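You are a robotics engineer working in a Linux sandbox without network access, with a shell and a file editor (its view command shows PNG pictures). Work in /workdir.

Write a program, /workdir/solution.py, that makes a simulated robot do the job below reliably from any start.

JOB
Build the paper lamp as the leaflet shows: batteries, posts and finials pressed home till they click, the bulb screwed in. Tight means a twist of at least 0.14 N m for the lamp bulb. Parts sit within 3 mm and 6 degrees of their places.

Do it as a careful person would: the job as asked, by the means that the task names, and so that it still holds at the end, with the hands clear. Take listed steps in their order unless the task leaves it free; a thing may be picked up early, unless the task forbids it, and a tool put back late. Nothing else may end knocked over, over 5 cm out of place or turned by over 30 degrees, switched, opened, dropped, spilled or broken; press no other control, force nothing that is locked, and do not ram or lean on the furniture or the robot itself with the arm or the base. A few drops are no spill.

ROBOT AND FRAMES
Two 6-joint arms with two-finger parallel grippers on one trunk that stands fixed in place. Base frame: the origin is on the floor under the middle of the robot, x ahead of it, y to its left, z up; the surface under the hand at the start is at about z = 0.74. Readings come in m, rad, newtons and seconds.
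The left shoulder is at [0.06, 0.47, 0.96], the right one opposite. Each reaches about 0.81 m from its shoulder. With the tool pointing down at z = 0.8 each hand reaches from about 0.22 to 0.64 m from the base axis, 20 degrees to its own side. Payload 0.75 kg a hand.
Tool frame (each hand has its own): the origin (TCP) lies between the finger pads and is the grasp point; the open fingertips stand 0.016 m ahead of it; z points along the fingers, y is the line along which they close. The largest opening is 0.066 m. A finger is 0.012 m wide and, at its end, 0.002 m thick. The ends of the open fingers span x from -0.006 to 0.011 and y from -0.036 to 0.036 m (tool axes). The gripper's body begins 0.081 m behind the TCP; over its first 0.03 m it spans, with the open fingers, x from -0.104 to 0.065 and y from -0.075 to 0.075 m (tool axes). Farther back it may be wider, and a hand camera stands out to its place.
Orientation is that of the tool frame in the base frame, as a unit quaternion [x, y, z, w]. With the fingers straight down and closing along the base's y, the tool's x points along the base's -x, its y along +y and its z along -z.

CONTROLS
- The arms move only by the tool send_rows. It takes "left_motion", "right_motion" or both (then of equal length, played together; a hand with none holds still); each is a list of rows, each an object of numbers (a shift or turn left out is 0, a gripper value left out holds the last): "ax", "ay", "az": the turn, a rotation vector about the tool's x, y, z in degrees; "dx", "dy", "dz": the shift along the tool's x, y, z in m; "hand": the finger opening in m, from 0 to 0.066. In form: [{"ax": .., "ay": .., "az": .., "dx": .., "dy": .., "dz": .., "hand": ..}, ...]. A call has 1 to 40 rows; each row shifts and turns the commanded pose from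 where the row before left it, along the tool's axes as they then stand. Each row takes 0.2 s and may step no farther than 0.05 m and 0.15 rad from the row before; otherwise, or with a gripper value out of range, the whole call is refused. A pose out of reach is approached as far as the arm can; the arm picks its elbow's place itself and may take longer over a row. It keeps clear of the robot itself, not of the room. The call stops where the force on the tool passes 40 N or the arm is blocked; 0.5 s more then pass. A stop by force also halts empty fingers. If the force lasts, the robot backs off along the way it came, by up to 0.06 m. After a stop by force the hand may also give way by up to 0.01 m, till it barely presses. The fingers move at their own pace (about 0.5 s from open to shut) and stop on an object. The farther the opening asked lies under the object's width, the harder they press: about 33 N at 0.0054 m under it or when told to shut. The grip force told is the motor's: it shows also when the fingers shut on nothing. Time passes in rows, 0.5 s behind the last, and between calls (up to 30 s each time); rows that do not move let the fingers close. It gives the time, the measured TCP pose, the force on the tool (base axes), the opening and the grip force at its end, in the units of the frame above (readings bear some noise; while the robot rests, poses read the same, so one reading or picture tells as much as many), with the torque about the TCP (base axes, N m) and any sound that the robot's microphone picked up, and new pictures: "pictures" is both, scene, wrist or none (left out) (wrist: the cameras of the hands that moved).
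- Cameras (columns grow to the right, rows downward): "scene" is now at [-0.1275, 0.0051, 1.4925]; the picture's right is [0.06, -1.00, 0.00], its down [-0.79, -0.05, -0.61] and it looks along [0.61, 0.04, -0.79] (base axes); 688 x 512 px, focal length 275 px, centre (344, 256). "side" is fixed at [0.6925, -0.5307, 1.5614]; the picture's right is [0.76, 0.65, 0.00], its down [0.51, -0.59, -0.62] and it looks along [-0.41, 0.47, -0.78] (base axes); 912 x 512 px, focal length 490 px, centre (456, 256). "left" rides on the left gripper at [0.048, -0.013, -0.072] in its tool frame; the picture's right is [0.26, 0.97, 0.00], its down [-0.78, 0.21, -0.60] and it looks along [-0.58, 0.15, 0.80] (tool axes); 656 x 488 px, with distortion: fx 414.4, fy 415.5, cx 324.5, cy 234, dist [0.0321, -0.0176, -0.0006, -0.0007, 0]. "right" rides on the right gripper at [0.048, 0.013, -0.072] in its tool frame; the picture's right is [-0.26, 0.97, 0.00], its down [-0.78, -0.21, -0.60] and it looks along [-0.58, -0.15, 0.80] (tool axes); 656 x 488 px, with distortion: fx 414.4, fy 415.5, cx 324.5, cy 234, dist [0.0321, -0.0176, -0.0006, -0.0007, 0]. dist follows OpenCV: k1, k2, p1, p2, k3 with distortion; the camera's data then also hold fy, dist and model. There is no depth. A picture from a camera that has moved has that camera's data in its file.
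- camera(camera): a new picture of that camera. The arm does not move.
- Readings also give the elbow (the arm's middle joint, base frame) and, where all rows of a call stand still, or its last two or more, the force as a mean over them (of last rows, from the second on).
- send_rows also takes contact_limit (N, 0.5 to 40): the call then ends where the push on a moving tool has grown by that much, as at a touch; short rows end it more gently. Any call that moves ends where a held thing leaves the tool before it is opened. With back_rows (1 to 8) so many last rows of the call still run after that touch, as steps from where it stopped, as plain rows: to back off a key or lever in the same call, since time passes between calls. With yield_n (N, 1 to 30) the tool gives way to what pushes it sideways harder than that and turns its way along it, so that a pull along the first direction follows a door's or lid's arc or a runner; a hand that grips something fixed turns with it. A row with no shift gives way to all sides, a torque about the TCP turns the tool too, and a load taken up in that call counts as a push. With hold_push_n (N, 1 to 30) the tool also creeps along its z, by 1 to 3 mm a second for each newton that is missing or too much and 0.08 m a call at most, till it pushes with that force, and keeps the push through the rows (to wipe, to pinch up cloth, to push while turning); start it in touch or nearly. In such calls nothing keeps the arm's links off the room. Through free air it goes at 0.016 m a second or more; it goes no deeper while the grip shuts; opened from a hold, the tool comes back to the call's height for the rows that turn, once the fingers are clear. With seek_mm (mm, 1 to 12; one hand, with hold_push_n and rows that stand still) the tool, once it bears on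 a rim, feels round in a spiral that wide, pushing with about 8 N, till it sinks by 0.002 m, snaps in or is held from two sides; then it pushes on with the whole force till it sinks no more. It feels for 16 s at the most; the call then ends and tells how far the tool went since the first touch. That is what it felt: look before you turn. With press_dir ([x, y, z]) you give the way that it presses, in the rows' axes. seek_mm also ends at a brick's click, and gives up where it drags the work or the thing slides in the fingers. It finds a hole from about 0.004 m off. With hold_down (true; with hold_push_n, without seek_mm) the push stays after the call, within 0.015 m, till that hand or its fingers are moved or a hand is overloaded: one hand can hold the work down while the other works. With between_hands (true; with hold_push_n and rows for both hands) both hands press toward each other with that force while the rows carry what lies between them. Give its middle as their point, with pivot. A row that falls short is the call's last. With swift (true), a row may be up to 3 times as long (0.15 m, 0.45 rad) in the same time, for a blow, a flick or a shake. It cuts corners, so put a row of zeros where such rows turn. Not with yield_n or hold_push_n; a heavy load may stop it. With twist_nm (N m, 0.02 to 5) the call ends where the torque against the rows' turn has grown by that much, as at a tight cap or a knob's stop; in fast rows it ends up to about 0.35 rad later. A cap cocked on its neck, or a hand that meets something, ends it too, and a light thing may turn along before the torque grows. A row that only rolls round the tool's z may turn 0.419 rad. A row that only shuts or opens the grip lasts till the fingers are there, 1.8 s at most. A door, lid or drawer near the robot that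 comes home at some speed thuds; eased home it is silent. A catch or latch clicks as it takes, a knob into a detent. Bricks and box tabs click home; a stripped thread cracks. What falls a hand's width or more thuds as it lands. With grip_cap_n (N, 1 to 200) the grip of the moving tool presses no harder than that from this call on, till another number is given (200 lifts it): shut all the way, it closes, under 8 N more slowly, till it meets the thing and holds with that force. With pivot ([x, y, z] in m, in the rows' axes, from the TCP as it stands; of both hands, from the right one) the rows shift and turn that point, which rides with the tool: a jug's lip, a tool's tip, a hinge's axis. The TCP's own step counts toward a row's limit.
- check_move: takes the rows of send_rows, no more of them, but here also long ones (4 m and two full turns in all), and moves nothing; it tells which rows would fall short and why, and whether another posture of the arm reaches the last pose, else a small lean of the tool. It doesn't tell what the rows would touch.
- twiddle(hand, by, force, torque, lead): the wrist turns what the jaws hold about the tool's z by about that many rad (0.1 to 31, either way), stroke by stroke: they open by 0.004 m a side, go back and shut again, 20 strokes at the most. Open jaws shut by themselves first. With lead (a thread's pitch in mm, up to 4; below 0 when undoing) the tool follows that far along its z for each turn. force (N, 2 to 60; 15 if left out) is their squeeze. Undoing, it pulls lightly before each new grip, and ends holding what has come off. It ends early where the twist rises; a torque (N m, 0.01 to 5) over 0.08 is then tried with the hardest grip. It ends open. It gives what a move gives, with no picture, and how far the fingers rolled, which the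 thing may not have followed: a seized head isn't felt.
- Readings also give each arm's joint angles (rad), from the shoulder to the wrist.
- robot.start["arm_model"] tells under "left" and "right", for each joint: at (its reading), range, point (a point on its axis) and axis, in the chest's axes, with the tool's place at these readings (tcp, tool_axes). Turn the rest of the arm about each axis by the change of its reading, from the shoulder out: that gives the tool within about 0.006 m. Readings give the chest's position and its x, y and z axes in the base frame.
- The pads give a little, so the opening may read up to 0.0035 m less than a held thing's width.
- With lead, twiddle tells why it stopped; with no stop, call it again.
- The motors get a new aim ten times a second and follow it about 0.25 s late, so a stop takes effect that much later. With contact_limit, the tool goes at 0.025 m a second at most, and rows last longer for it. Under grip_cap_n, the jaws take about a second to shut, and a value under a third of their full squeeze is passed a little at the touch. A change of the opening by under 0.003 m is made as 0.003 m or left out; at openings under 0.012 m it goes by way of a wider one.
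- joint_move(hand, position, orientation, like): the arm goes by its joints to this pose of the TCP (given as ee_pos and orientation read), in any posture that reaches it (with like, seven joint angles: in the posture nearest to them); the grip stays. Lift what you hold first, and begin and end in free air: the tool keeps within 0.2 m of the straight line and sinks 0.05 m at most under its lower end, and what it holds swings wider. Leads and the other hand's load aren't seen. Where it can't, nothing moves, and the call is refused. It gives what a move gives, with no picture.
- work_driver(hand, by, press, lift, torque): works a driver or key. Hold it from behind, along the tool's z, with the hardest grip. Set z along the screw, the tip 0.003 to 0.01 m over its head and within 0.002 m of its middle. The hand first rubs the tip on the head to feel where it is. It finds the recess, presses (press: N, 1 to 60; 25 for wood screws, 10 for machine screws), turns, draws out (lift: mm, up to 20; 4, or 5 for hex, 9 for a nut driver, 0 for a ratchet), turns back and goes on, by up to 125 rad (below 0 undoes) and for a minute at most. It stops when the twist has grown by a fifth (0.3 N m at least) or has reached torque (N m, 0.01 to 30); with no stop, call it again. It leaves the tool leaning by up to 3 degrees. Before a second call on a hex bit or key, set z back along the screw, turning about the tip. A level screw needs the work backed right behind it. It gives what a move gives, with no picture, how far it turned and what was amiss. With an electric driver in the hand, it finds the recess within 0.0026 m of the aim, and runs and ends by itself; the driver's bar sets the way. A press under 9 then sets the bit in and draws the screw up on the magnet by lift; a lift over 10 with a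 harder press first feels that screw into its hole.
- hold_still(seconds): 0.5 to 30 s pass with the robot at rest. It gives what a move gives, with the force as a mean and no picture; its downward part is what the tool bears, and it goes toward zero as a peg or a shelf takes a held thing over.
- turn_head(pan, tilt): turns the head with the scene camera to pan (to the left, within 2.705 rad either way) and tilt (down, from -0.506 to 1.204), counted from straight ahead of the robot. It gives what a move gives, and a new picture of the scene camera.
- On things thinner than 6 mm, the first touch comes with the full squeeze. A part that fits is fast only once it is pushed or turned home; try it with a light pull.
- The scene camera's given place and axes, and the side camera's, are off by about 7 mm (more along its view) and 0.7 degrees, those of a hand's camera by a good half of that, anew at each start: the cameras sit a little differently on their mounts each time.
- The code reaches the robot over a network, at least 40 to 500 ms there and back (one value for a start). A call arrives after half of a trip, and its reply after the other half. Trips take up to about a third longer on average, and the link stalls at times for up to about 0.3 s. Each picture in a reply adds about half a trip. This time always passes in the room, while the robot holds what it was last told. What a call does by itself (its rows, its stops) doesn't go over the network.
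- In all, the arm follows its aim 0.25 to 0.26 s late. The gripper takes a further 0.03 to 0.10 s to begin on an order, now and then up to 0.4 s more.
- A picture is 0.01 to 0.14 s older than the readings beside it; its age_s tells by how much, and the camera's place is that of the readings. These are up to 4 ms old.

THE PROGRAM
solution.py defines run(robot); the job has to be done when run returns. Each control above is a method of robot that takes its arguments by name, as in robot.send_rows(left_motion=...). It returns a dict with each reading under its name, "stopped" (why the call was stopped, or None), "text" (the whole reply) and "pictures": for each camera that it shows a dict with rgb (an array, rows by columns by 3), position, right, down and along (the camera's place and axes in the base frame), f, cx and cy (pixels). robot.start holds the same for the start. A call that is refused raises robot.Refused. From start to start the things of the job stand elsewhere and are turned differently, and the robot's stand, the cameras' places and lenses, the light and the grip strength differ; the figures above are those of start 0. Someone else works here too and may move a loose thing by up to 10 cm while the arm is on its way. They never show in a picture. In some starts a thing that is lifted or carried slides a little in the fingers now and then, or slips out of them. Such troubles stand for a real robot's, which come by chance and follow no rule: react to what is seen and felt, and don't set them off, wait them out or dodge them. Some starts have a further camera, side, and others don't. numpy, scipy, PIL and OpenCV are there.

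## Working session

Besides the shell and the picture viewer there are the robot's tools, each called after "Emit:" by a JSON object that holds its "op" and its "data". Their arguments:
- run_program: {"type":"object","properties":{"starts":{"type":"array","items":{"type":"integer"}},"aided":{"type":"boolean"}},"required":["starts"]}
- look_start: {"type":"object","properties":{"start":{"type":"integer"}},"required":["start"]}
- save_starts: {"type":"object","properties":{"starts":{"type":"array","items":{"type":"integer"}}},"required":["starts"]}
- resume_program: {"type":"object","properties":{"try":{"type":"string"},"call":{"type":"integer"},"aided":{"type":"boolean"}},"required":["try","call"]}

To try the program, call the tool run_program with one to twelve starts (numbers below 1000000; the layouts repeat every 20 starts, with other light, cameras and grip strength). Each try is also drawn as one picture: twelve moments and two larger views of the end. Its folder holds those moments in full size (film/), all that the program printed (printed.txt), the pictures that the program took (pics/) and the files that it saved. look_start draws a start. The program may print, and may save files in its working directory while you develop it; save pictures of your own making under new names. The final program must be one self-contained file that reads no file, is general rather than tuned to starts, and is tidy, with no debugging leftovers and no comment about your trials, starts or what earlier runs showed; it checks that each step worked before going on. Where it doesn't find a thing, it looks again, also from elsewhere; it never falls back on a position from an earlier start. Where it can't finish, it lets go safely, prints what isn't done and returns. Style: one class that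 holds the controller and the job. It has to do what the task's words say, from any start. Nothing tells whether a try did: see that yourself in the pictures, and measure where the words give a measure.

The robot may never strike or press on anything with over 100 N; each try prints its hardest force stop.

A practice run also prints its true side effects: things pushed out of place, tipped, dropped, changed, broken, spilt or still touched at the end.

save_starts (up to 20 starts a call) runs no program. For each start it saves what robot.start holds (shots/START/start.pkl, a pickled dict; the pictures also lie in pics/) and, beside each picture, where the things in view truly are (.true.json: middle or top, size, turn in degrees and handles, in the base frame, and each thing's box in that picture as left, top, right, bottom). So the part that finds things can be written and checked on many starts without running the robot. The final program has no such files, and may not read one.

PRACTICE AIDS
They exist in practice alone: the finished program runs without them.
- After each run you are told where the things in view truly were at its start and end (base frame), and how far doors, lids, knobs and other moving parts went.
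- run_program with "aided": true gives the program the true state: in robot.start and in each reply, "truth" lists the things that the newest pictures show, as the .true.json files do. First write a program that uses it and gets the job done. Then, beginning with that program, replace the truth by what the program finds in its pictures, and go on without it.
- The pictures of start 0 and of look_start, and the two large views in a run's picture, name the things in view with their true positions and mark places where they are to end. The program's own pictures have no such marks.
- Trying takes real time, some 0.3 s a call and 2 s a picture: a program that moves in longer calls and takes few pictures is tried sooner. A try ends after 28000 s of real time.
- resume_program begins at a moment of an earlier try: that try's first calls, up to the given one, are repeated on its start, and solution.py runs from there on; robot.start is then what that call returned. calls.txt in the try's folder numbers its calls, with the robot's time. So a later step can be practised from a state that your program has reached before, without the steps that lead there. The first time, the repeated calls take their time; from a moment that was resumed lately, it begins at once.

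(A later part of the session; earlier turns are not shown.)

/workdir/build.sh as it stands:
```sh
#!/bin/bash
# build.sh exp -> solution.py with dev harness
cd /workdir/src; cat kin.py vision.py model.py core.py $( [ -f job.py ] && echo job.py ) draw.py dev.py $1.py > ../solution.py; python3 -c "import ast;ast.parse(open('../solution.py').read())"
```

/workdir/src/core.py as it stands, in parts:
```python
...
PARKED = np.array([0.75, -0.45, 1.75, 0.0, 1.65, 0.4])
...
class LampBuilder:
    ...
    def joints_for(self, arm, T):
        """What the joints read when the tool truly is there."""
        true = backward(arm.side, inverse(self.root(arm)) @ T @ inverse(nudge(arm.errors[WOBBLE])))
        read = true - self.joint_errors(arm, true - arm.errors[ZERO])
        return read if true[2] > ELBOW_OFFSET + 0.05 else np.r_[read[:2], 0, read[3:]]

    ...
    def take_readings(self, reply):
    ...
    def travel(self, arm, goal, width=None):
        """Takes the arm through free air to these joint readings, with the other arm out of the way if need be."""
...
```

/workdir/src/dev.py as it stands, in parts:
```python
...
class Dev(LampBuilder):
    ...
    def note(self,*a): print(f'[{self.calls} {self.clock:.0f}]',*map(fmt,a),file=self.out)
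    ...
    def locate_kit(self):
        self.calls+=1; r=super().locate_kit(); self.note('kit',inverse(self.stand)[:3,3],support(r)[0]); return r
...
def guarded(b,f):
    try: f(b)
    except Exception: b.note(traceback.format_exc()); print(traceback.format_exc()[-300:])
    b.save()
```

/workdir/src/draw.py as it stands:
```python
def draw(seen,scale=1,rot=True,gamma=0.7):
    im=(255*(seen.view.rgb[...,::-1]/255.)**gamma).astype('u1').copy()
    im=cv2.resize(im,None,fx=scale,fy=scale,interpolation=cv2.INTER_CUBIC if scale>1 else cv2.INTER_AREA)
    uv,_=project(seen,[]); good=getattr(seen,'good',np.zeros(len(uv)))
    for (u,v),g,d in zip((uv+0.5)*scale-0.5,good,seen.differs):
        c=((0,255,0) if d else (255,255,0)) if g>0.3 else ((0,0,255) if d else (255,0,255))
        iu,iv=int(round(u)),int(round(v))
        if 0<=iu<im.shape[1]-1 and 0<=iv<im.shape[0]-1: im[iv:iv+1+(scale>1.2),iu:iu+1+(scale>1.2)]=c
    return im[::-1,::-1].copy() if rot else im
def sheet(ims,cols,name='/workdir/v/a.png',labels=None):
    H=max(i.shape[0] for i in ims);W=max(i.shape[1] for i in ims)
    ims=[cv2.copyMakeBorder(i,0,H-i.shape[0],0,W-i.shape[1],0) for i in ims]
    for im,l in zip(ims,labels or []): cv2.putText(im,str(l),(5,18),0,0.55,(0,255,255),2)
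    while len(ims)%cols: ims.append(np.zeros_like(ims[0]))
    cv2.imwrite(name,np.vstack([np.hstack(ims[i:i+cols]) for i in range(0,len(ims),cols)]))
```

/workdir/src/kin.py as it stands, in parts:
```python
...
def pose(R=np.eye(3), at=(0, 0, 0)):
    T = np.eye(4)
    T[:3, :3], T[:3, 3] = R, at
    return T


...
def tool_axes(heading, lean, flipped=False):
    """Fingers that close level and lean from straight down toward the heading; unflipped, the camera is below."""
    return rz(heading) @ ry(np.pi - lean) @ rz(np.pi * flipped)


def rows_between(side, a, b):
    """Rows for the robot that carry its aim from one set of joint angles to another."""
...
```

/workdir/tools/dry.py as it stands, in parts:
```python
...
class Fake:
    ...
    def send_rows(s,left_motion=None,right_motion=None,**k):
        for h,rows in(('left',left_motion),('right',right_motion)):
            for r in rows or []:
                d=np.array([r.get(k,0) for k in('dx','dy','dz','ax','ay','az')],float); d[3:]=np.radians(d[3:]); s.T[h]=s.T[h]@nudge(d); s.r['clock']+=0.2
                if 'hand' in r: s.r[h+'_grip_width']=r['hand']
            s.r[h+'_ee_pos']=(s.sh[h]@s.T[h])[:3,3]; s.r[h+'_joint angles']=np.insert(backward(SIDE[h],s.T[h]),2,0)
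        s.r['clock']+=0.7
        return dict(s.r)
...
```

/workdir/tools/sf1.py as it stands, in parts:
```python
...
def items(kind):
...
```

View /workdir/runs/007_start0/film.png

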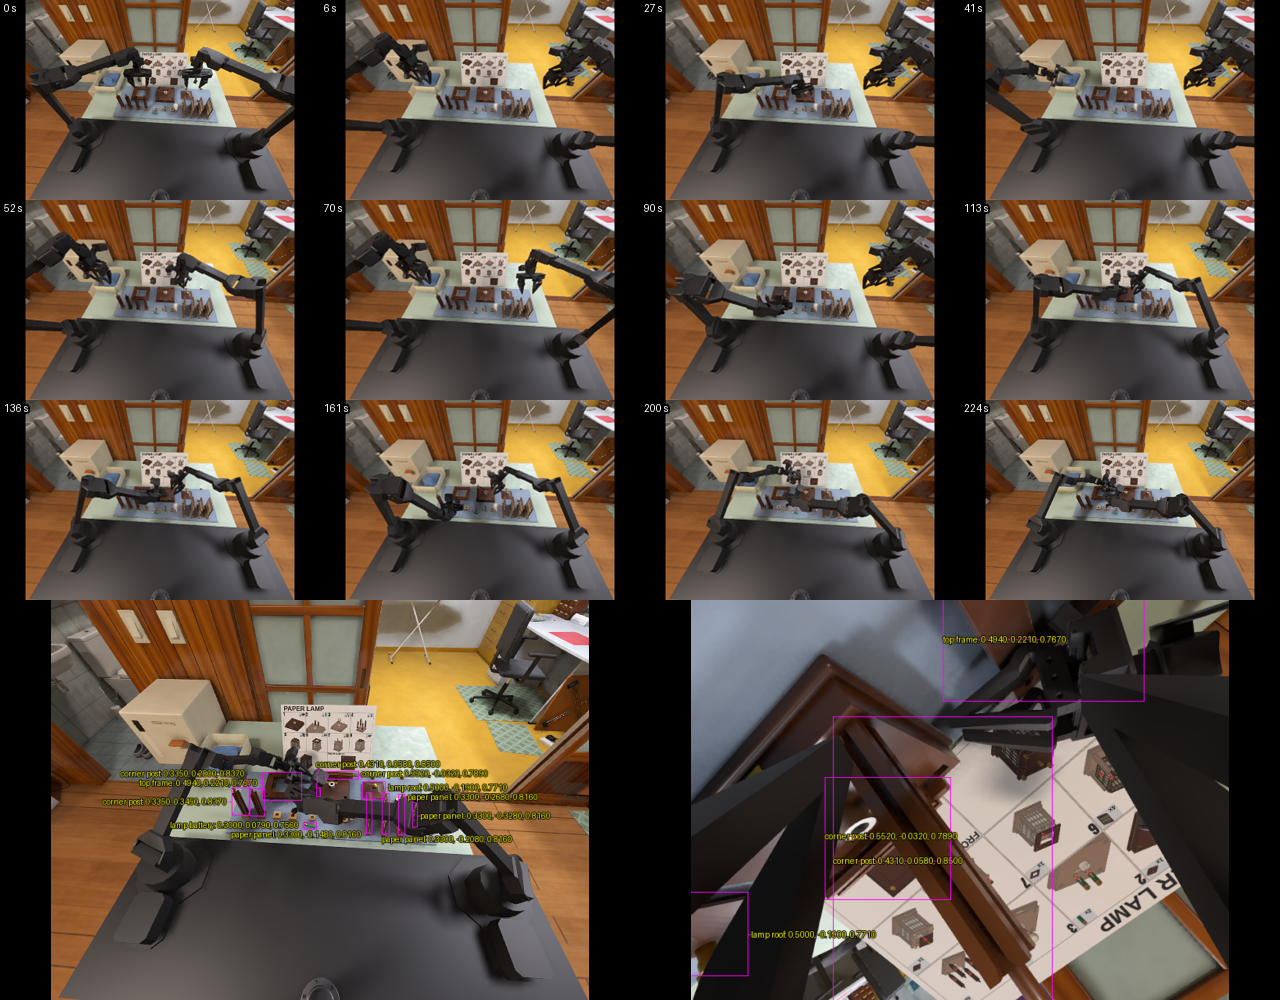

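```bash
cd /workdir; sed -n '/CHECKPOINT surveyed/,$p' runs/007_start0/dev.txt | grep REPLY | cut -c300-900;  sed -n '/see 14/,$p' runs/007_start1/dev.txt | sed 's/inhand.*//; s/ w .*//' | cut -c1-130 | head -42
```

```text
o sides; the commanded pose is now the measured one
[44 71] see 14 right [ 0.   0.5 -0.1  1.1 -1.4 -0.1] [  0.87 783.55]
[44 71] identify finial [-0.1492 -0.3905  0.    ] [-0.0046 -0.0002  1.    ] 0.8321 0.7754 1
[52 90] shove base right at [ -8.  -92.3  34.1] F [-1.1, -1.9, -4.0] T [0.2, 0.23, 0.17]
[53 91] shove base right at [ -5.8 -87.8  37.1] F [-3.5, -7.7, -0.7] T [0.2, 0.22, 0.18]
[54 92] shove base right at [ -1.4 -82.3  42.4] F [-6.8, -12.0, 4.5] T [0.14, 0.23, 0.16]
[55 93] shove base right at [  0.  -74.8  47.1] F [-8.5, -14.1, 7.6] T [0.08, 0.28, 0.19]
[56 94] shove base right at [ -5.3 -58.7  49.1] F [-8.1, -7.8, 6.0] T [0.17, 0.25, 0.15]
[57 94] shove base right at [ -5.9 -50.8  48.3] F [-9.0, -8.3, 6.4] T [0.11, 0.26, 0.17]
[58 96] shove base right at [ -4.7 -44.5  48.2] F [-8.6, -8.2, 7.2] T [0.08, 0.29, 0.24]
[59 96] shove base right at [ -4.  -36.7  48.1] F [-9.5, -10.1, 8.8] T [0.03, 0.32, 0.2]
[61 100] lifted right at [ -6.4 -95.  101.7] F [-0.9, 0.1, -8.2] T [-0.05, -0.26, -0.27]
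[63 108] see 15 right [-0.4 -1.   0.2  0.7 -1.9  2. ] [   0.84 1007.53] base [  0.91 494.08] [ 0.8  4.9  0.   0.   0.  11.3]
[63 108] [0.0011 0.0046 0.0001] [-0.     -0.0003  0.0107]
[68 122] press right at [-37.4 -40.2  48. ] F [-6.1, -5.2, 12.3] T [-0.14, 0.33, 0.18]
[69 123] press right at [-35.9 -39.2  47.7] F [-9.5, -7.6, 15.8] T [-0.14, 0.4, 0.19]
[70 125] press right at [-34.7 -38.1  47.8] F [-11.6, -10.4, 19.1] T [-0.15, 0.48, 0.2]
[71 126] press right at [-32.5 -36.1  47.8] F [-10.9, -10.3, 22.5] T [-0.15, 0.48, 0.23]
[72 128] press right at [-31.1 -34.6  48. ] F [-11.3, -10.3, 24.5] T [-0.09, 0.47, 0.23]
[73 130] press right at [-29.8 -33.8  47.6] F [-15.2, -14.1, 28.7] T [-0.09, 0.5, 0.25]
[74 131] ease right at [-29.7 -33.6  47.6] F [-11.7, -10.4, 20.6] T [0.07, 0.0, -0.22]
[75 132] ease right at [-29.8 -33.3  48. ] F [-5.0, -4.4, 14.3] T [0.19, -0.14, -0.27]
[76 134] ease right at [-30.2 -33.8  48.1] F [0.4, 1.2, 8.1] T [0.3, -0.26, -0.28]
[77 135] ease right at [-31.  -35.1  47.8] F [2.7, 2.5, 6.1] T [0.24, -0.31, -0.3]
[78 136] ease right at [-32.3 -36.   48.2] F [6.2, 4.7, 2.9] T [0.21, -0.3, -0.19]
[79 138] ease right at [-33.6 -37.7  48.2] F [5.8, 4.8, 0.2] T [0.19, -0.3, -0.21]
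[80 139] ease right at [-35.  -39.3  48.2] F [7.5, 5.4, -1.3] T [0.21, -0.26, -0.17]
[81 140] ease right at [-36.6 -40.7  48.4] F [9.9, 8.9, -4.4] T [0.15, -0.3, -0.18]
[82 142] lifted right at [-35.5 -39.8  95.8] F [-1.6, 0.3, -8.8] T [0.2, -0.2, -0.14]
[87 160] press left at [-44.4  35.4  47.6] F [-7.0, 11.8, 13.8] T [-0.08, 0.07, -0.05]
[88 162] press left at [-42.5  34.   47.6] F [-5.9, 11.0, 15.2] T [-0.1, 0.07, -0.11]
[89 164] press left at [-41.5  32.5  47.5] F [-4.5, 10.3, 17.8] T [-0.14, 0.18, -0.16]
[90 165] press left at [-40.7  30.4  47.2] F [-5.5, 10.6, 19.7] T [-0.14, 0.16, -0.16]
[91 167] press left at [-40.2  29.   47.4] F [-4.6, 10.9, 21.4] T [-0.18, 0.15, -0.25]
[92 168] press left at [-39.5  27.6  47.4] F [-4.7, 10.8, 24.0] T [-0.15, 0.13, -0.19]
[93 170] press left at [-38.7  26.5  47.2] F [-5.1, 12.0, 26.1] T [-0.14, 0.16, -0.19]
[94 171] press left at [-37.9  25.5  47.2] F [-5.5, 13.4, 28.8] T [-0.13, 0.14, -0.19]
[95 173] ease left at [-37.9  25.5  47.2] F [-2.8, 6.0, 23.0] T [-0.1, -0.16, -0.26]
[96 174] ease left at [-38.   26.   47.2] F [0.4, 0.9, 20.6] T [-0.05, -0.2, -0.27]
[97 175] ease left at [-38.3  27.   47.3] F [4.3, -6.1, 13.9] T [0.0, -0.33, -0.02]
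[98 177] ease left at [-38.6  28.1  47.4] F [5.7, -12.1, 11.1] T [0.09, -0.51, 0.19]
[99 178] ease left at [-39.7  29.3  47.5] F [5.5, -9.7, 10.6] T [0.1, -0.5, 0.18]
[100 179] ease left at [-40.6  30.3  47.4] F [6.2, -12.9, 5.9] T [0.07, -0.41, 0.22]
```

```bash
cd /workdir; sed -n '/see 14/,$p' runs/007_start8/dev.txt | sed 's/ T \[[^]]*\]//; s/left \[[^]]*\]//; s/right \[[^]]*\]//;s/miss.*F/F/' | cut -c1-170 | grep -v "^ "; sed -n '/see 14/,$p' runs/007_start5/dev.txt | sed 's/ T \[[^]]*\]//; s/left \[[^]]*\]//; s/right \[[^]]*\]//' | cut -c1-170 | grep -v "^ "
```

```text
[44 60] see 14  [  0.85 570.55]
[45 67] plan 35  [-0.9801  0.     -0.1987] 0.8178 0.03631
[47 70] see 15  [  0.74 512.06] panel [ 0.46 79.36] [-0.  -0.1 -0.  -1.2 -0.  -0.6]
[47 70] identify bulb [-0.1226 -0.0694  0.0049] [-0.2665 -0.9151  0.3025] 0.8657 0.8616 1
[49 73] at part right at [-159.  -145.4  140. ] F [6.9, 12.3, 0.4] w 0.0256 0.1
[52 81] see 16   [   0.72 1197.55] panel [  0.57 246.94] [ 0.  -0.   0.  -0.4  0.  -0.7]
[53 83] closed right at [-158.7 -146.5  139.3] F [6.1, 9.7, -0.1] w 0.0034 33.2
[55 83] see 17   [   0.72 1268.71] panel [  0.37 210.74] [ 0.  -0.   0.  -0.7  0.1 -0.1]
[56 86] lifted right at [-160.3 -148.2  184.7] F [-0.5, -1.4, -9.2] w 0.0034 33.3
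[57 86] see 18  [  0.8  827.45] panel [ 0.66 94.03] [ -0.5  -0.4  -0.9  12.5  -6.2 -11.7]
[57 86] panel off [-3.1 -3.6 -5.7] axis [ -0.  34. 999.] inhand [ 29.9   1.3 137.4] [-0.191 -0.015 -0.982]
[62 104] see 19   [   0.84 1491.58] panel [ 0.39 72.45] [ 0.  -0.2 -0.3 -0.9 -0.6  1.9]
[65 108] see 20   [   0.81 1448.31] panel [ 0.39 74.27] [ 0.  -0.1 -0.3 -0.9 -0.8  2.2]
[68 113] see 21   [   0.84 1553.48] panel [ 0.49 74.71] [ 0.  -0.1 -0.2 -0.8 -0.1  1.7]
[70 125] h 0.03 right at [-157.5 -143.1  166.8] F [-8.2, -13.0, -0.7] w 0.0034 32.8
[70 125] panel off [-0.7  0.1 25.8] axis [ -0.  44. 999.] inhand [ 30.    0.8 138.2] [-0.189 -0.013 -0.982]
[71 126] h 0.02 right at [-157.1 -142.4  158.3] F [1.3, 3.7, 6.1] w 0.0034 33.2
[71 126] panel off [-0.7  1.5 17.3] axis [  3.  40. 999.] inhand [ 30.    0.8 138.2] [-0.189 -0.013 -0.982]
[72 127] h 0.01 right at [-156.5 -145.2  147.1] F [1.2, 4.0, 6.1] w 0.0034 33.3
[72 127] panel off [ 0.4 -2.   6.1] axis [ -1.  44. 999.] inhand [ 30.    0.8 138.2] [-0.189 -0.013 -0.982]
[73 127] h 0.002 right at [-156.8 -145.1  138.3] F [0.3, 1.3, 4.8] w 0.0034 33.4
[73 127] panel off [-0.5 -2.  -2.7] axis [  3.  45. 999.] inhand [ 30.    0.8 138.2] [-0.189 -0.013 -0.982]
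[74 128] h -0.002 right at [-156.9 -144.   137. ] F [7.9, 11.7, -0.1] w 0.0034 33.4
[74 128] panel off [-0.6  0.1 -4. ] axis [  3.  38. 999.] inhand [ 30.    0.8 138.2] [-0.189 -0.013 -0.982]
[75 129] opened right at [-157.  -144.1  137. ] F [6.1, 8.4, -1.9] w 0.0254 0.1
[77 131] see 22  [  0.68 541.07] panel [ 0.41 94.92] [-0.6 -3.2  0.3 48.6 21.9 45.3]
[77 131] plan 50  [-0.8273 -0.4777  0.2955] 0.3019 0.003085
[79 137] see 23  [  0.74 158.39] finial [ 0.71 53.63] [ 0.  -0.   0.   1.6 -4.1  0.4]
[84 142] at part right at [ -66.4 -288.3   19.4] F [-2.7, -0.7, -8.0] w 0.0404 0
[87 146] see 24   [  0.58 890.33] finial [ 0.56 60.66] [ 0.1  0.   0.1 -1.5 -2.   1.2]
[88 148] closed right at [ -64.4 -287.3   21.7] F [0.3, 0.1, -1.4] w 0.0168 33.4
[90 148] see 25   [  0.57 846.44] finial [ 0.38 56.34] [ 0.  -0.   0.  -0.1 -2.4  0.2]
[90 148] forget finial [-0.0705 -0.2906  0.0005] 0.3808 56.34
[90 148] identify finial [-0.0696 -0.291   0.0002] [-0.0023  0.0027  1.    ] 0.43 0.8298 0.989
[91 154] lifted right at [ -66.6 -287.2  223.6] F [-2.8, -2.2, -9.0] w 0.0168 33.1
[92 154] see 26  [  0.48 425.46] finial [0. 0.] [0. 0. 0. 0. 0. 0.]
[92 154] forget battery [ 0.0007 -0.1123  0.007 ] 0.3438 32.91
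[92 154] finial off [-2.3  0.1  2.4] axis [  -6.   -2. 1000.] inhand [ 0.6  0.6 22.4] [ 0.293  0.004 -0.956]
[95 162] see 27   [  0.67 699.94] finial [0. 0.] [0. 0. 0. 0. 0. 0.]
[95 162] forget finial [ 0.0056 -0.3167  0.0004] 0.4451 15.11
[98 165] see 28   [  0.68 790.3 ] finial [0. 0.] [0. 0. 0. 0. 0. 0.]
[101 168] see 29   [  0.65 768.15] finial [0. 0.] [0. 0. 0. 0. 0. 0.]
[101 168] identify finial [ 0.0147 -0.3192  0.009 ] [-0.9566  0.2915 -0.0013] 0.8176 0.694 1
[103 178] h 0.03 right at [ -62.7 -285.9   55.1] F [3.8, 3.9, 4.7] w 0.0166 33.2
[103 178] finial off [ 1.7  1.7 33.6] axis [  -8.   -3. 1000.] inhand [ 0.6  0.6 22.4] [ 0.293  0.004 -0.956]
[104 179] h 0.02 right at [ -63.7 -287.3   40.9] F [4.3, 2.5, 4.6] w 0.0166 32.8
[104 179] finial off [ 0.4  0.3 19.4] axis [   0.   -0. 1000.] inhand [ 0.6  0.6 22.4] [ 0.293  0.004 -0.956]
[105 180] h 0.01 right at [ -63.6 -287.6   31.3] F [4.7, 2.3, 4.1] w 0.0166 33.5
[105 180] finial off [ 0.6 -0.   9.8] axis [  -2.    1. 1000.] inhand [ 0.6  0.6 22.4] [ 0.293  0.004 -0.956]
[106 181] h 0.002 right at [ -64.3 -288.    22.5] F [2.9, 0.7, 2.9] w 0.0166 33.2
[106 181] finial off [-0.2 -0.5  1. ] axis [   0.    2. 1000.] inhand [ 0.6  0.6 22.4] [ 0.293  0.004 -0.956]
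[107 182] h -0.002 right at [ -63.  -287.7   21.2] F [-16.8, -9.4, 8.1] w 0.0166 32.8
[107 182] finial off [ 1.2 -0.2 -0.3] axis [  -1.    3. 1000.] inhand [ 0.6  0.6 22.4] [ 0.293  0.004 -0.956]
[108 182] opened right at [ -63.  -287.6   19.3] F [-12.0, -7.2, 4.4] w 0.0396 0
[110 184] see 30  [ 0.67 69.18] finial [0. 0.] [0. 0. 0. 0. 0. 0.]
[110 184] identify finial [-0.0686 -0.2916  0.0002] [-0.0106  0.0045  0.9999] 0.6555 0.9041 1
[110 184] plan 118  [-0.9801  0.     -0.1987] 0.4777 0.02504
[112 190] see 31  [  0.7  286.07] roof [  0.89 154.1 ] [ 0.  -0.  -0.   0.3 -0.1 -0. ]
[112 190] forget finial [ 0.0144 -0.3191  0.0089] 0.12 21.5
[112 190] identify finial [ 0.0056 -0.3169 -0.    ] [ 0.0006 -0.0002  1.    ] 1 0.8944 0.3577
[117 195] at part right at [  10.3 -191.4   41.7] F [-3.9, -3.0, -7.1] w 0.0396 0
[120 200] see 32   [   0.65 1153.09] roof [  0.91 201.39] [-0.   0.   0.   0.2  0.   0.1]
[120 200] identify battery [ 0.0008 -0.1135  0.0069] [-0.9805  0.1965  0.0054] 0.9661 0.8617 0.5875
[121 202] closed right at [  13.2 -189.2   45.3] F [14.1, 9.8, -0.6] w 0.0188 33
[123 202] see 33   [   0.53 1124.04] roof [  0.33 202.24] [ 0.  0. -0.  0. -0.  0.]
[123 202] forget roof [ 0.0105 -0.1903  0.0001] 0.334 202.2
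[123 202] identify finial [ 0.0383 -0.1965  0.0091] [-0.9748  0.2229 -0.0018] 0.2856 0.958 1
[123 202] identify roof [ 0.0118 -0.1869  0.0005] [-0.0065  0.0248  0.9997] 0.9022 0.7589 0.9291
[123 202] identify battery [ 0.0006 -0.1137  0.0067] [-0.9776  0.21    0.0114] 0.9529 0.8538 0.5938
[124 209] lifted right at [  10.1 -188.8  242.5] F [-2.2, -0.9, -10.8] w 0.0188 33
[125 209] see 34  [  0.18 243.32] roof [0. 0.] [0. 0. 0. 0. 0. 0.]
[125 209] roof off [-3.5  0.8 -2.9] axis [  12.    1. 1000.] inhand [12.2 -0.9 43.5] [-0.204 -0.001 -0.979]
[128 211] see 35   [  0.44 692.64] roof [0. 0.] [0. 0. 0. 0. 0. 0.]
[128 211] forget finial [ 0.0845 -0.1392  0.0003] 0.0002864 28.98
[128 211] forget finial [ 0.0917 -0.2364  0.0005] 0.1857 34.62
[128 211] forget roof [ 0.0118 -0.1869  0.0005] 2.971e-05 49.26
[128 211] identify finial [ 0.0055 -0.3173 -0.    ] [0.0002 0.0002 1.    ] 1 0.8012 1
[132 221] see 36   [  0.52 731.87] roof [0. 0.] [0. 0. 0. 0. 0. 0.]
[135 229] see 37   [  0.46 334.54] roof [0. 0.] [0. 0. 0. 0. 0. 0.]
[135 229] identify finial [ 0.0918 -0.2367  0.    ] [0.0008 0.0015 1.    ] 0.9946 0.917 1
[137 238] h 0.03 right at [  15.8 -189.4   79.3] F [4.0, 3.2, 4.3] w 0.0188 33.2
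[137 238] roof off [ 2.6  0.2 34.2] axis [  -7.   -4. 1000.] inhand [12.2 -0.9 43.5] [-0.204 -0.001 -0.979]
[138 239] h 0.02 right at [  14.  -190.6   64.4] F [4.2, 1.4, 4.6] w 0.0188 32.5
[138 239] roof off [ 0.8 -1.4 19.2] axis [  -5.    2. 1000.] inhand [12.2 -0.9 43.5] [-0.204 -0.001 -0.979]
[139 240] h 0.01 right at [  12.9 -189.8   53.3] F [-13.3, -10.0, 1.9] w 0.0188 32.8
[139 240] roof off [-0.9 -0.5  8.2] axis [   5.    3. 1000.] inhand [12.2 -0.9 43.5] [-0.204 -0.001 -0.979]
[140 241] h 0.002 right at [  13.4 -189.2   46.1] F [4.9, 2.9, 4.1] w 0.0188 32.6
[140 241] roof off [0.1 0.2 1. ] axis [  -5.   -1. 1000.] inhand [12.2 -0.9 43.5] [-0.204 -0.001 -0.979]
[141 242] h -0.002 right at [  13.7 -189.    44.9] F [-16.8, -11.6, 4.6] w 0.0188 33
[141 242] roof off [ 0.3  0.3 -0.2] axis [  -4.    0. 1000.] inhand [12.2 -0.9 43.5] [-0.204 -0.001 -0.979]
[142 242] opened right at [  13.4 -189.2   42.8] F [-12.9, -9.0, 3.3] w 0.0398 0
[144 244] see 38  [  0.78 102.67] roof [0. 0.] [0. 0. 0. 0. 0. 0.]
[144 244] identify roof [ 0.0123 -0.1894 -0.    ] [0.0002 0.0003 1.    ] 0.8784 0.9269 0.6882
[144 244] identify finial [ 0.0182 -0.1905  0.009 ] [ 0.9754 -0.2204 -0.0036] 0.3834 0.9676 1
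[144 244] plan 63  [-0.     -0.9801  0.1987] 0.3341 0.00927
[146 249] see 39  [  0.75 356.42] frame [  0.76 295.06] [-0.  -0.   0.   0.1  0.1  0. ]
[149 253] at part left at [ 60.9 224.8  24.3] F [-14.0, 5.4, 3.6] w 0.055 0.1
[152 258] see 40   [  0.79 793.59] frame [  0.8  628.69] [ 0.  -0.   0.  -0.1 -0.1 -0.2]
[153 260] closed left at [ 61.  224.9  23.2] F [-10.8, 4.6, 3.8] w 0.0302 33.2
[155 260] see 41   [  0.76 747.84] frame [  0.78 627.95] [ 0.   0.   0.   0.1 -0.1 -0. ]
[156 265] lifted left at [ 60.  226.8 160.8] F [-0.3, 0.1, -11.3] w 0.0316 33
[157 265] see 42  [  0.46 367.86] frame [  0.51 248.  ] [-2.2  0.   0.4  0.9 13.9 54.4]
[157 265] frame off [ -4.    1.7 -10.2] axis [ 32. -24. 999.] inhand [ 0.7 62.7 11. ] [ 0.192 -0.017 -0.981]
[157 265] no observer no free way for the arm
[159 265] see 43   [  0.54 687.95] frame [  0.45 334.79] [-0.   0.1 -1.1 70.8  1.7 -1. ]
[159 265] no observer no free way for the arm
[161 265] see 44   [  0.54 688.79] frame [  0.42 332.69] [ 0.  -0.  -0.   0.3  0.1 -0.1]
[161 265] no observer no free way for the arm
[163 265] see 45   [  0.55 683.8 ] frame [  0.43 325.68] [ 0.   0.  -0.  -0.1  0.1 -0.2]
[163 265] Traceback (most recent call last):
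<run_path>.Trouble: no free way for the arm

[163 265] cpu 33.21 real 510.4 MB 290
[44 86] see 14  [  0.83 780.47]
[44 86] forget finial [-0.0553 -0.4122  0.0091] 0.3875 32.3
[44 86] identify finial [-0.055  -0.3987  0.    ] [ 0.0014 -0.0011  1.    ] 0.8301 0.7439 1
[45 91] plan 1991  [-0.8273 -0.4777  0.2955] 0.2085 0.01243
[47 99] see 15  [  0.97 317.09] bulb [ 0.94 72.  ] [ 0.  -0.1  0.  -2.4 -0.3 -5.2]
[51 105] at part right at [-150.8  -57.7   54.2] miss [0.1 0.1 0.7] [-3. -0.  3.] F [3.9, 6.9, -7.1] w 0.0597 0
[55 114] see 16   [   0.73 1510.71] bulb [  0.61 123.1 ] [ 0.1  0.   0.   0.4 -1.4 -0.7]
[56 119] closed right at [-254.9 -304.7  395. ] miss [-103.9 -246.9  341.6] [ 311. -390. -152.] F [4.3, 3.6, 2.1] w 0 13.7
[58 119] see 17   [   0.73 1478.13] bulb [  0.59 123.5 ] [ 0.   0.   0.   0.5 -0.1 -1.8]
[59 124] lifted right at [-259.2 -310.1  456.5] F [-6.0, -3.4, -11.9] w 0 13.4
[60 124] see 18  [  0.78 971.15] bulb [ 0.09 37.81] [-0.1  0.  -0.  -0.3 -1.3 -0. ]
[60 124] bulb off [-153.1  -60.7   34.2] axis [ -10.  -17. 1000.] inhand [-105.   141.5  441.3] [-0.186  0.113 -0.976]
[61 133] Traceback (most recent call last):
<run_path>.Trouble: no free way for the arm

[61 133] cpu 23.48 real 184.6 MB 169
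```

```bash
cd /workdir; cat tools/tile.py; cd runs/007_start8; python3 ../../tools/tile.py /workdir/v/a.png 3 0.62 0 see016_left.jpg see016_right.jpg see017_right.jpg see018_right.jpg see019_left.jpg see020_left.jpg see021_left.jpg see022_right.jpg see024_left.jpg
```

```text
import sys,cv2,numpy as np,os
# tile.py out cols scale rot files...
out=sys.argv[1];cols=int(sys.argv[2]);s=float(sys.argv[3]);rot=int(sys.argv[4])
ims=[]
for f in sys.argv[5:]:
    im=cv2.imread(f)
    if rot and ('left' in os.path.basename(f) or 'right' in os.path.basename(f)): im=im[::-1,::-1].copy()
    im=cv2.resize(im,None,fx=s,fy=s,interpolation=cv2.INTER_CUBIC if s>1 else cv2.INTER_AREA)
    cv2.putText(im,os.path.basename(f)[:-4],(5,18),0,0.6,(0,255,255),2); ims.append(im)
H=max(i.shape[0] for i in ims);W=max(i.shape[1] for i in ims)
ims=[cv2.copyMakeBorder(i,0,H-i.shape[0],0,W-i.shape[1],0) for i in ims]
while len(ims)%cols: ims.append(np.zeros_like(ims[0]))
cv2.imwrite(out,np.vstack([np.hstack(ims[i:i+cols]) for i in range(0,len(ims),cols)]))
```

View /workdir/v/a.png

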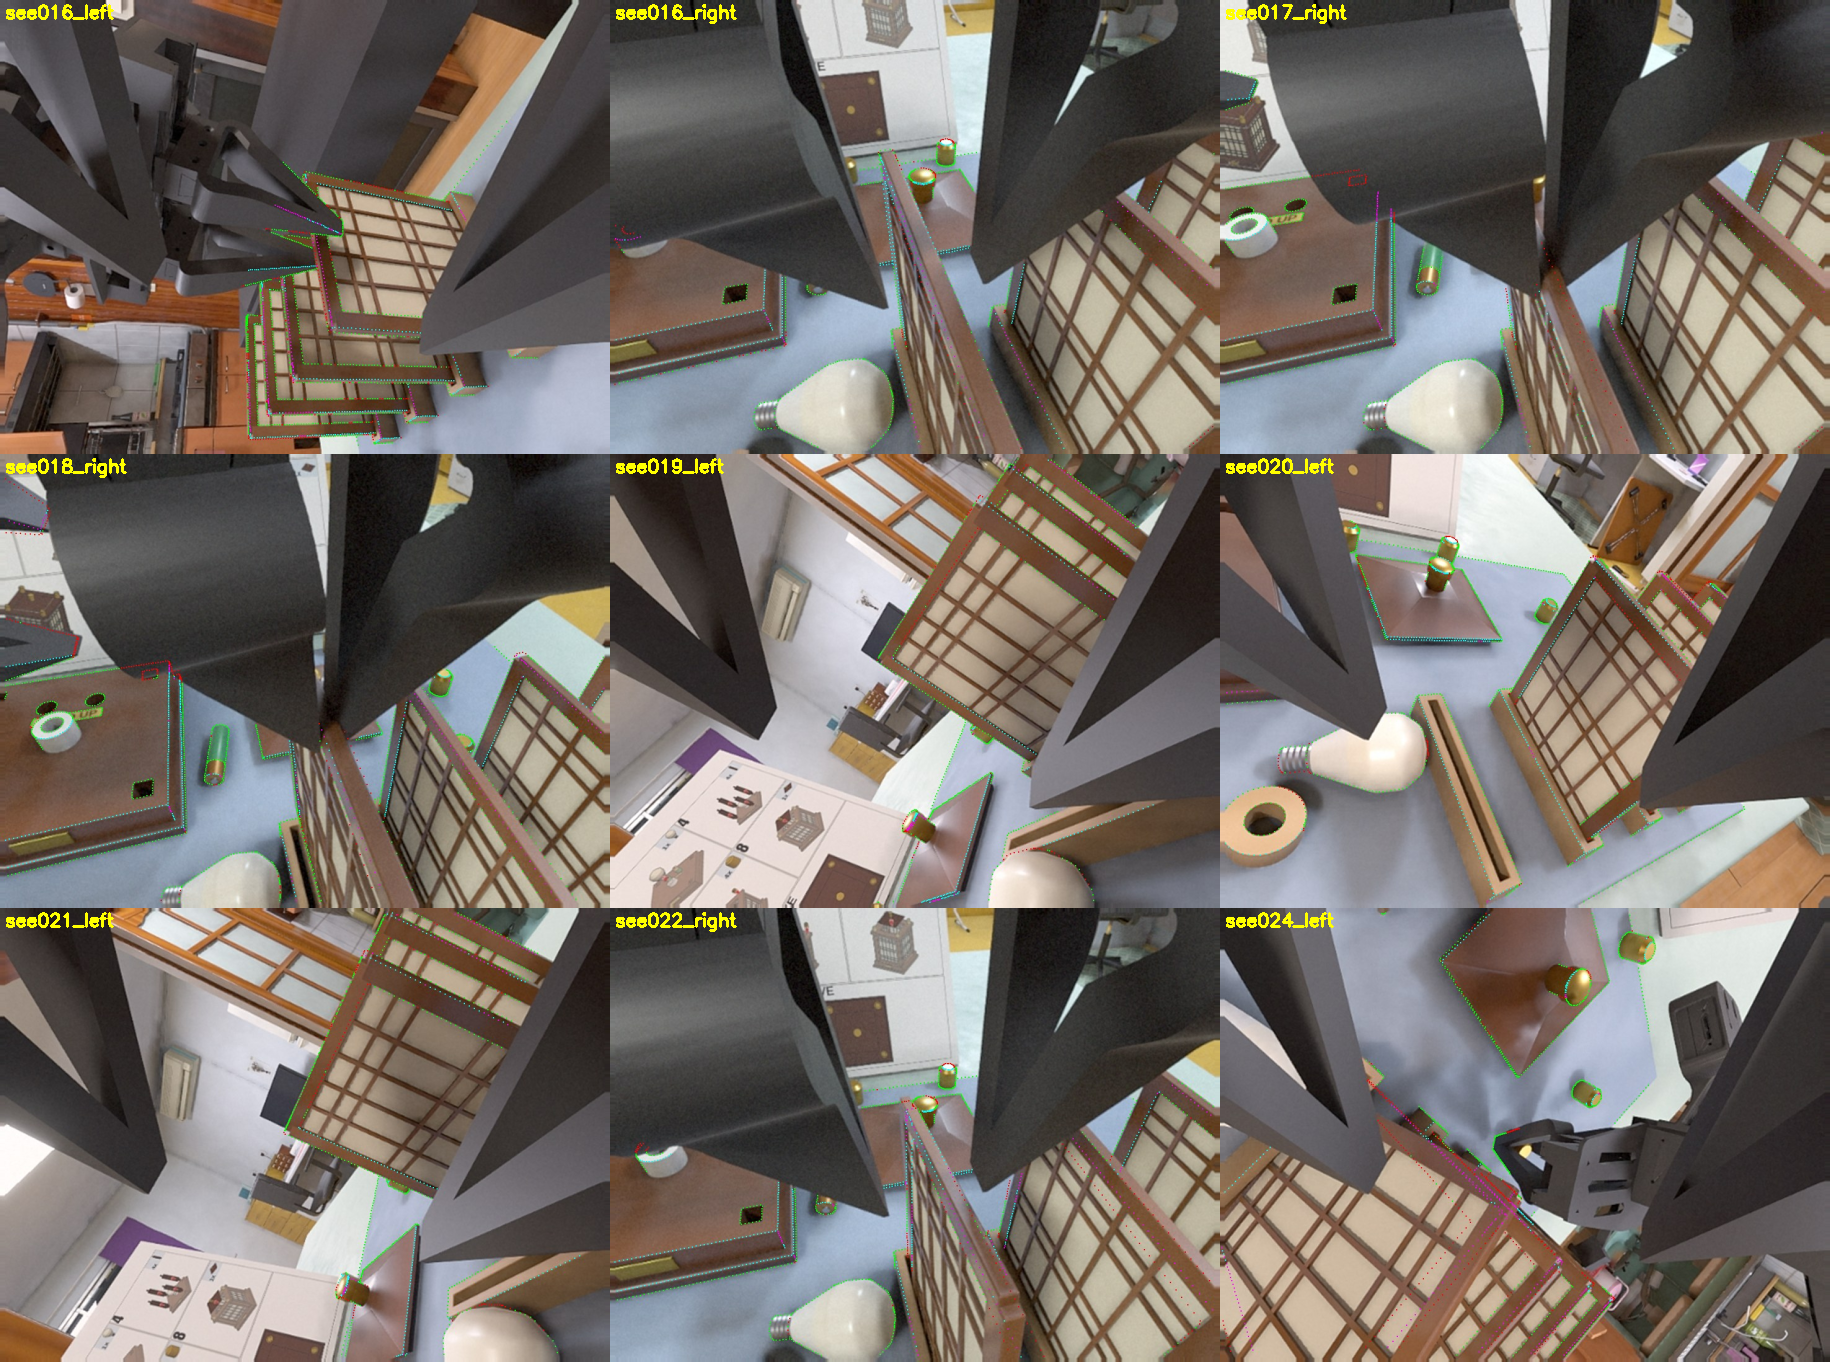

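```bash
cd /workdir; cat > src/exp5.py <<'E'
START=int(os.getcwd().split('start')[-1])
def exp(b):
    b.locate_kit()
    for a in b.arms: b.travel(a,PARKED)
    qs={}
    for arm,lean in ((b.left,0.9),(b.right,0.6)):
        q=b.joints_for(arm,pose(tool_axes(arm.side*0.3,lean),[-0.03,-arm.side*0.14,0.25])); b.travel(arm,q); qs[arm.name]=arm.aim.copy(); b.note(arm.name,q)
    def step(dq,rest):
        m={}
        for arm in b.arms:
            m[arm.name+'_motion']=rows_between(arm.side,qs[arm.name],qs[arm.name]+dq)[:1]+[{}]*rest; qs[arm.name]=qs[arm.name]+dq
        r=b.robot.send_rows(**m,pictures='none'); b.take_readings(r)
        b.note('S',' '.join(f'{x:3.0f}' for x in dq*1e3),'|',' | '.join(' '.join(f'{x:4.0f}' for x in (a.joints-q0[a.name])*1e3) for a in b.arms))
    b.take_readings(b.robot.hold_still(seconds=1)); q0={k:v.copy() for k,v in qs.items()}
    for j in ((0,2,4),(1,3,5))[START]:
        d=np.zeros(6); d[j]=(0.002,0.008,0.005,0.005,0.004,0.005)[j]
        for s in [1]*7+[-1]*10+[1]*3: step(s*d,2)
        for s in (0,0): step(0*d,0)
def run(robot): guarded(Dev(robot),exp)
E
./build.sh exp5
```

```text
(no output)
```

Emit:
{"op": "run_program", "data": {"starts": [0,1]}}

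```text
start 0: the program ran to its end; ended at 111 s after 72 calls; force stops 0; side effects: none; picture: runs/008_start0/film.png
truly, at the start (base frame, m): paper panel middle [0.33, -0.148, 0.816], turned 0.0 degrees; paper panel middle [0.33, -0.208, 0.816], turned 0.0 degrees; paper panel middle [0.33, -0.268, 0.816], turned 0.0 degrees; paper panel middle [0.33, -0.328, 0.816], turned 0.0 degrees; top frame middle [0.49, 0.22, 0.767], turned -90.0 degrees; lamp roof middle [0.5, -0.19, 0.771], turned -90.0 degrees; lamp battery middle [0.3, 0.079, 0.756], turned -19.0 degrees; lamp battery middle [0.344, -0.008, 0.756], turned -82.0 degrees; lamp bulb middle [0.352, -0.09, 0.765], turned 142.0 degrees; corner post middle [0.335, 0.15, 0.837], turned -90.0 degrees; brass finial middle [0.443, -0.284, 0.759], turned 18.0 degrees; corner post middle [0.335, 0.215, 0.837], turned -90.0 degrees; brass finial middle [0.578, -0.193, 0.759], turned 75.0 degrees; corner post middle [0.335, 0.28, 0.837], turned -90.0 degrees; brass finial middle [0.411, -0.154, 0.759], turned -73.0 degrees; corner post middle [0.335, 0.345, 0.837], turned -90.0 degrees
truly, at the end (base frame, m): paper panel middle [0.33, -0.148, 0.816], turned 0.0 degrees; paper panel middle [0.33, -0.208, 0.816], turned 0.0 degrees; paper panel middle [0.33, -0.268, 0.816], turned 0.0 degrees; paper panel middle [0.33, -0.328, 0.816], turned 0.0 degrees; top frame middle [0.49, 0.22, 0.767], turned -90.0 degrees; lamp roof middle [0.5, -0.19, 0.771], turned -90.0 degrees; lamp battery middle [0.3, 0.079, 0.756], turned -19.0 degrees; lamp battery middle [0.344, -0.008, 0.756], turned -82.0 degrees; lamp bulb middle [0.352, -0.09, 0.765], turned 142.0 degrees; corner post middle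 [0.335, 0.15, 0.837], turned -90.0 degrees; brass finial middle [0.443, -0.284, 0.759], turned 18.0 degrees; corner post middle [0.335, 0.215, 0.837], turned -90.0 degrees; brass finial middle [0.578, -0.193, 0.759], turned 75.0 degrees; corner post middle [0.335, 0.28, 0.837], turned -90.0 degrees; brass finial middle [0.411, -0.154, 0.759], turned -73.0 degrees; corner post middle [0.335, 0.345, 0.837], turned -90.0 degrees

start 1: the program ran to its end; ended at 101 s after 72 calls; force stops 0; side effects: none; picture: runs/008_start1/film.png
truly, at the start (base frame, m): paper panel middle [0.33, -0.198, 0.816], turned 0.0 degrees; paper panel middle [0.33, -0.258, 0.816], turned 0.0 degrees; paper panel middle [0.33, -0.318, 0.816], turned 0.0 degrees; paper panel middle [0.33, -0.378, 0.816], turned 0.0 degrees; top frame middle [0.49, 0.17, 0.767], turned -90.0 degrees; lamp roof middle [0.532, -0.268, 0.771], turned -17.0 degrees; lamp battery middle [0.282, -0.141, 0.756], turned -83.0 degrees; lamp battery middle [0.364, -0.152, 0.756], turned -24.0 degrees; lamp bulb middle [0.371, -0.039, 0.765], turned 29.0 degrees; corner post middle [0.335, 0.1, 0.837], turned -90.0 degrees; brass finial middle [0.321, -0.161, 0.759], turned 41.0 degrees; corner post middle [0.335, 0.165, 0.837], turned -90.0 degrees; brass finial middle [0.341, -0.44, 0.759], turned -25.0 degrees; corner post middle [0.335, 0.23, 0.837], turned -90.0 degrees; brass finial middle [0.429, -0.328, 0.759], turned -16.0 degrees; corner post middle [0.335, 0.295, 0.837], turned -90.0 degrees
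truly, at the end (base frame, m): paper panel middle [0.33, -0.198, 0.816], turned 0.0 degrees; paper panel middle [0.33, -0.258, 0.816], turned 0.0 degrees; paper panel middle [0.33, -0.318, 0.816], turned 0.0 degrees; paper panel middle [0.33, -0.378, 0.816], turned 0.0 degrees; top frame middle [0.49, 0.17, 0.767], turned -90.0 degrees; lamp roof middle [0.532, -0.268, 0.771], turned -17.0 degrees; lamp battery middle [0.282, -0.141, 0.756], turned -83.0 degrees; lamp battery middle [0.364, -0.152, 0.756], turned -24.0 degrees; lamp bulb middle [0.371, -0.039, 0.765], turned 29.0 degrees; corner post middle [0.335, 0.1, 0.837], turned -90.0 degrees; brass finial middle [0.321, -0.161, 0.759], turned 41.0 degrees; corner post middle [0.335, 0.165, 0.837], turned -90.0 degrees; brass finial middle [0.341, -0.44, 0.759], turned -25.0 degrees; corner post middle [0.335, 0.23, 0.837], turned -90.0 degrees; brass finial middle [0.429, -0.328, 0.759], turned -16.0 degrees; corner post middle [0.335, 0.295, 0.837], turned -90.0 degrees
```

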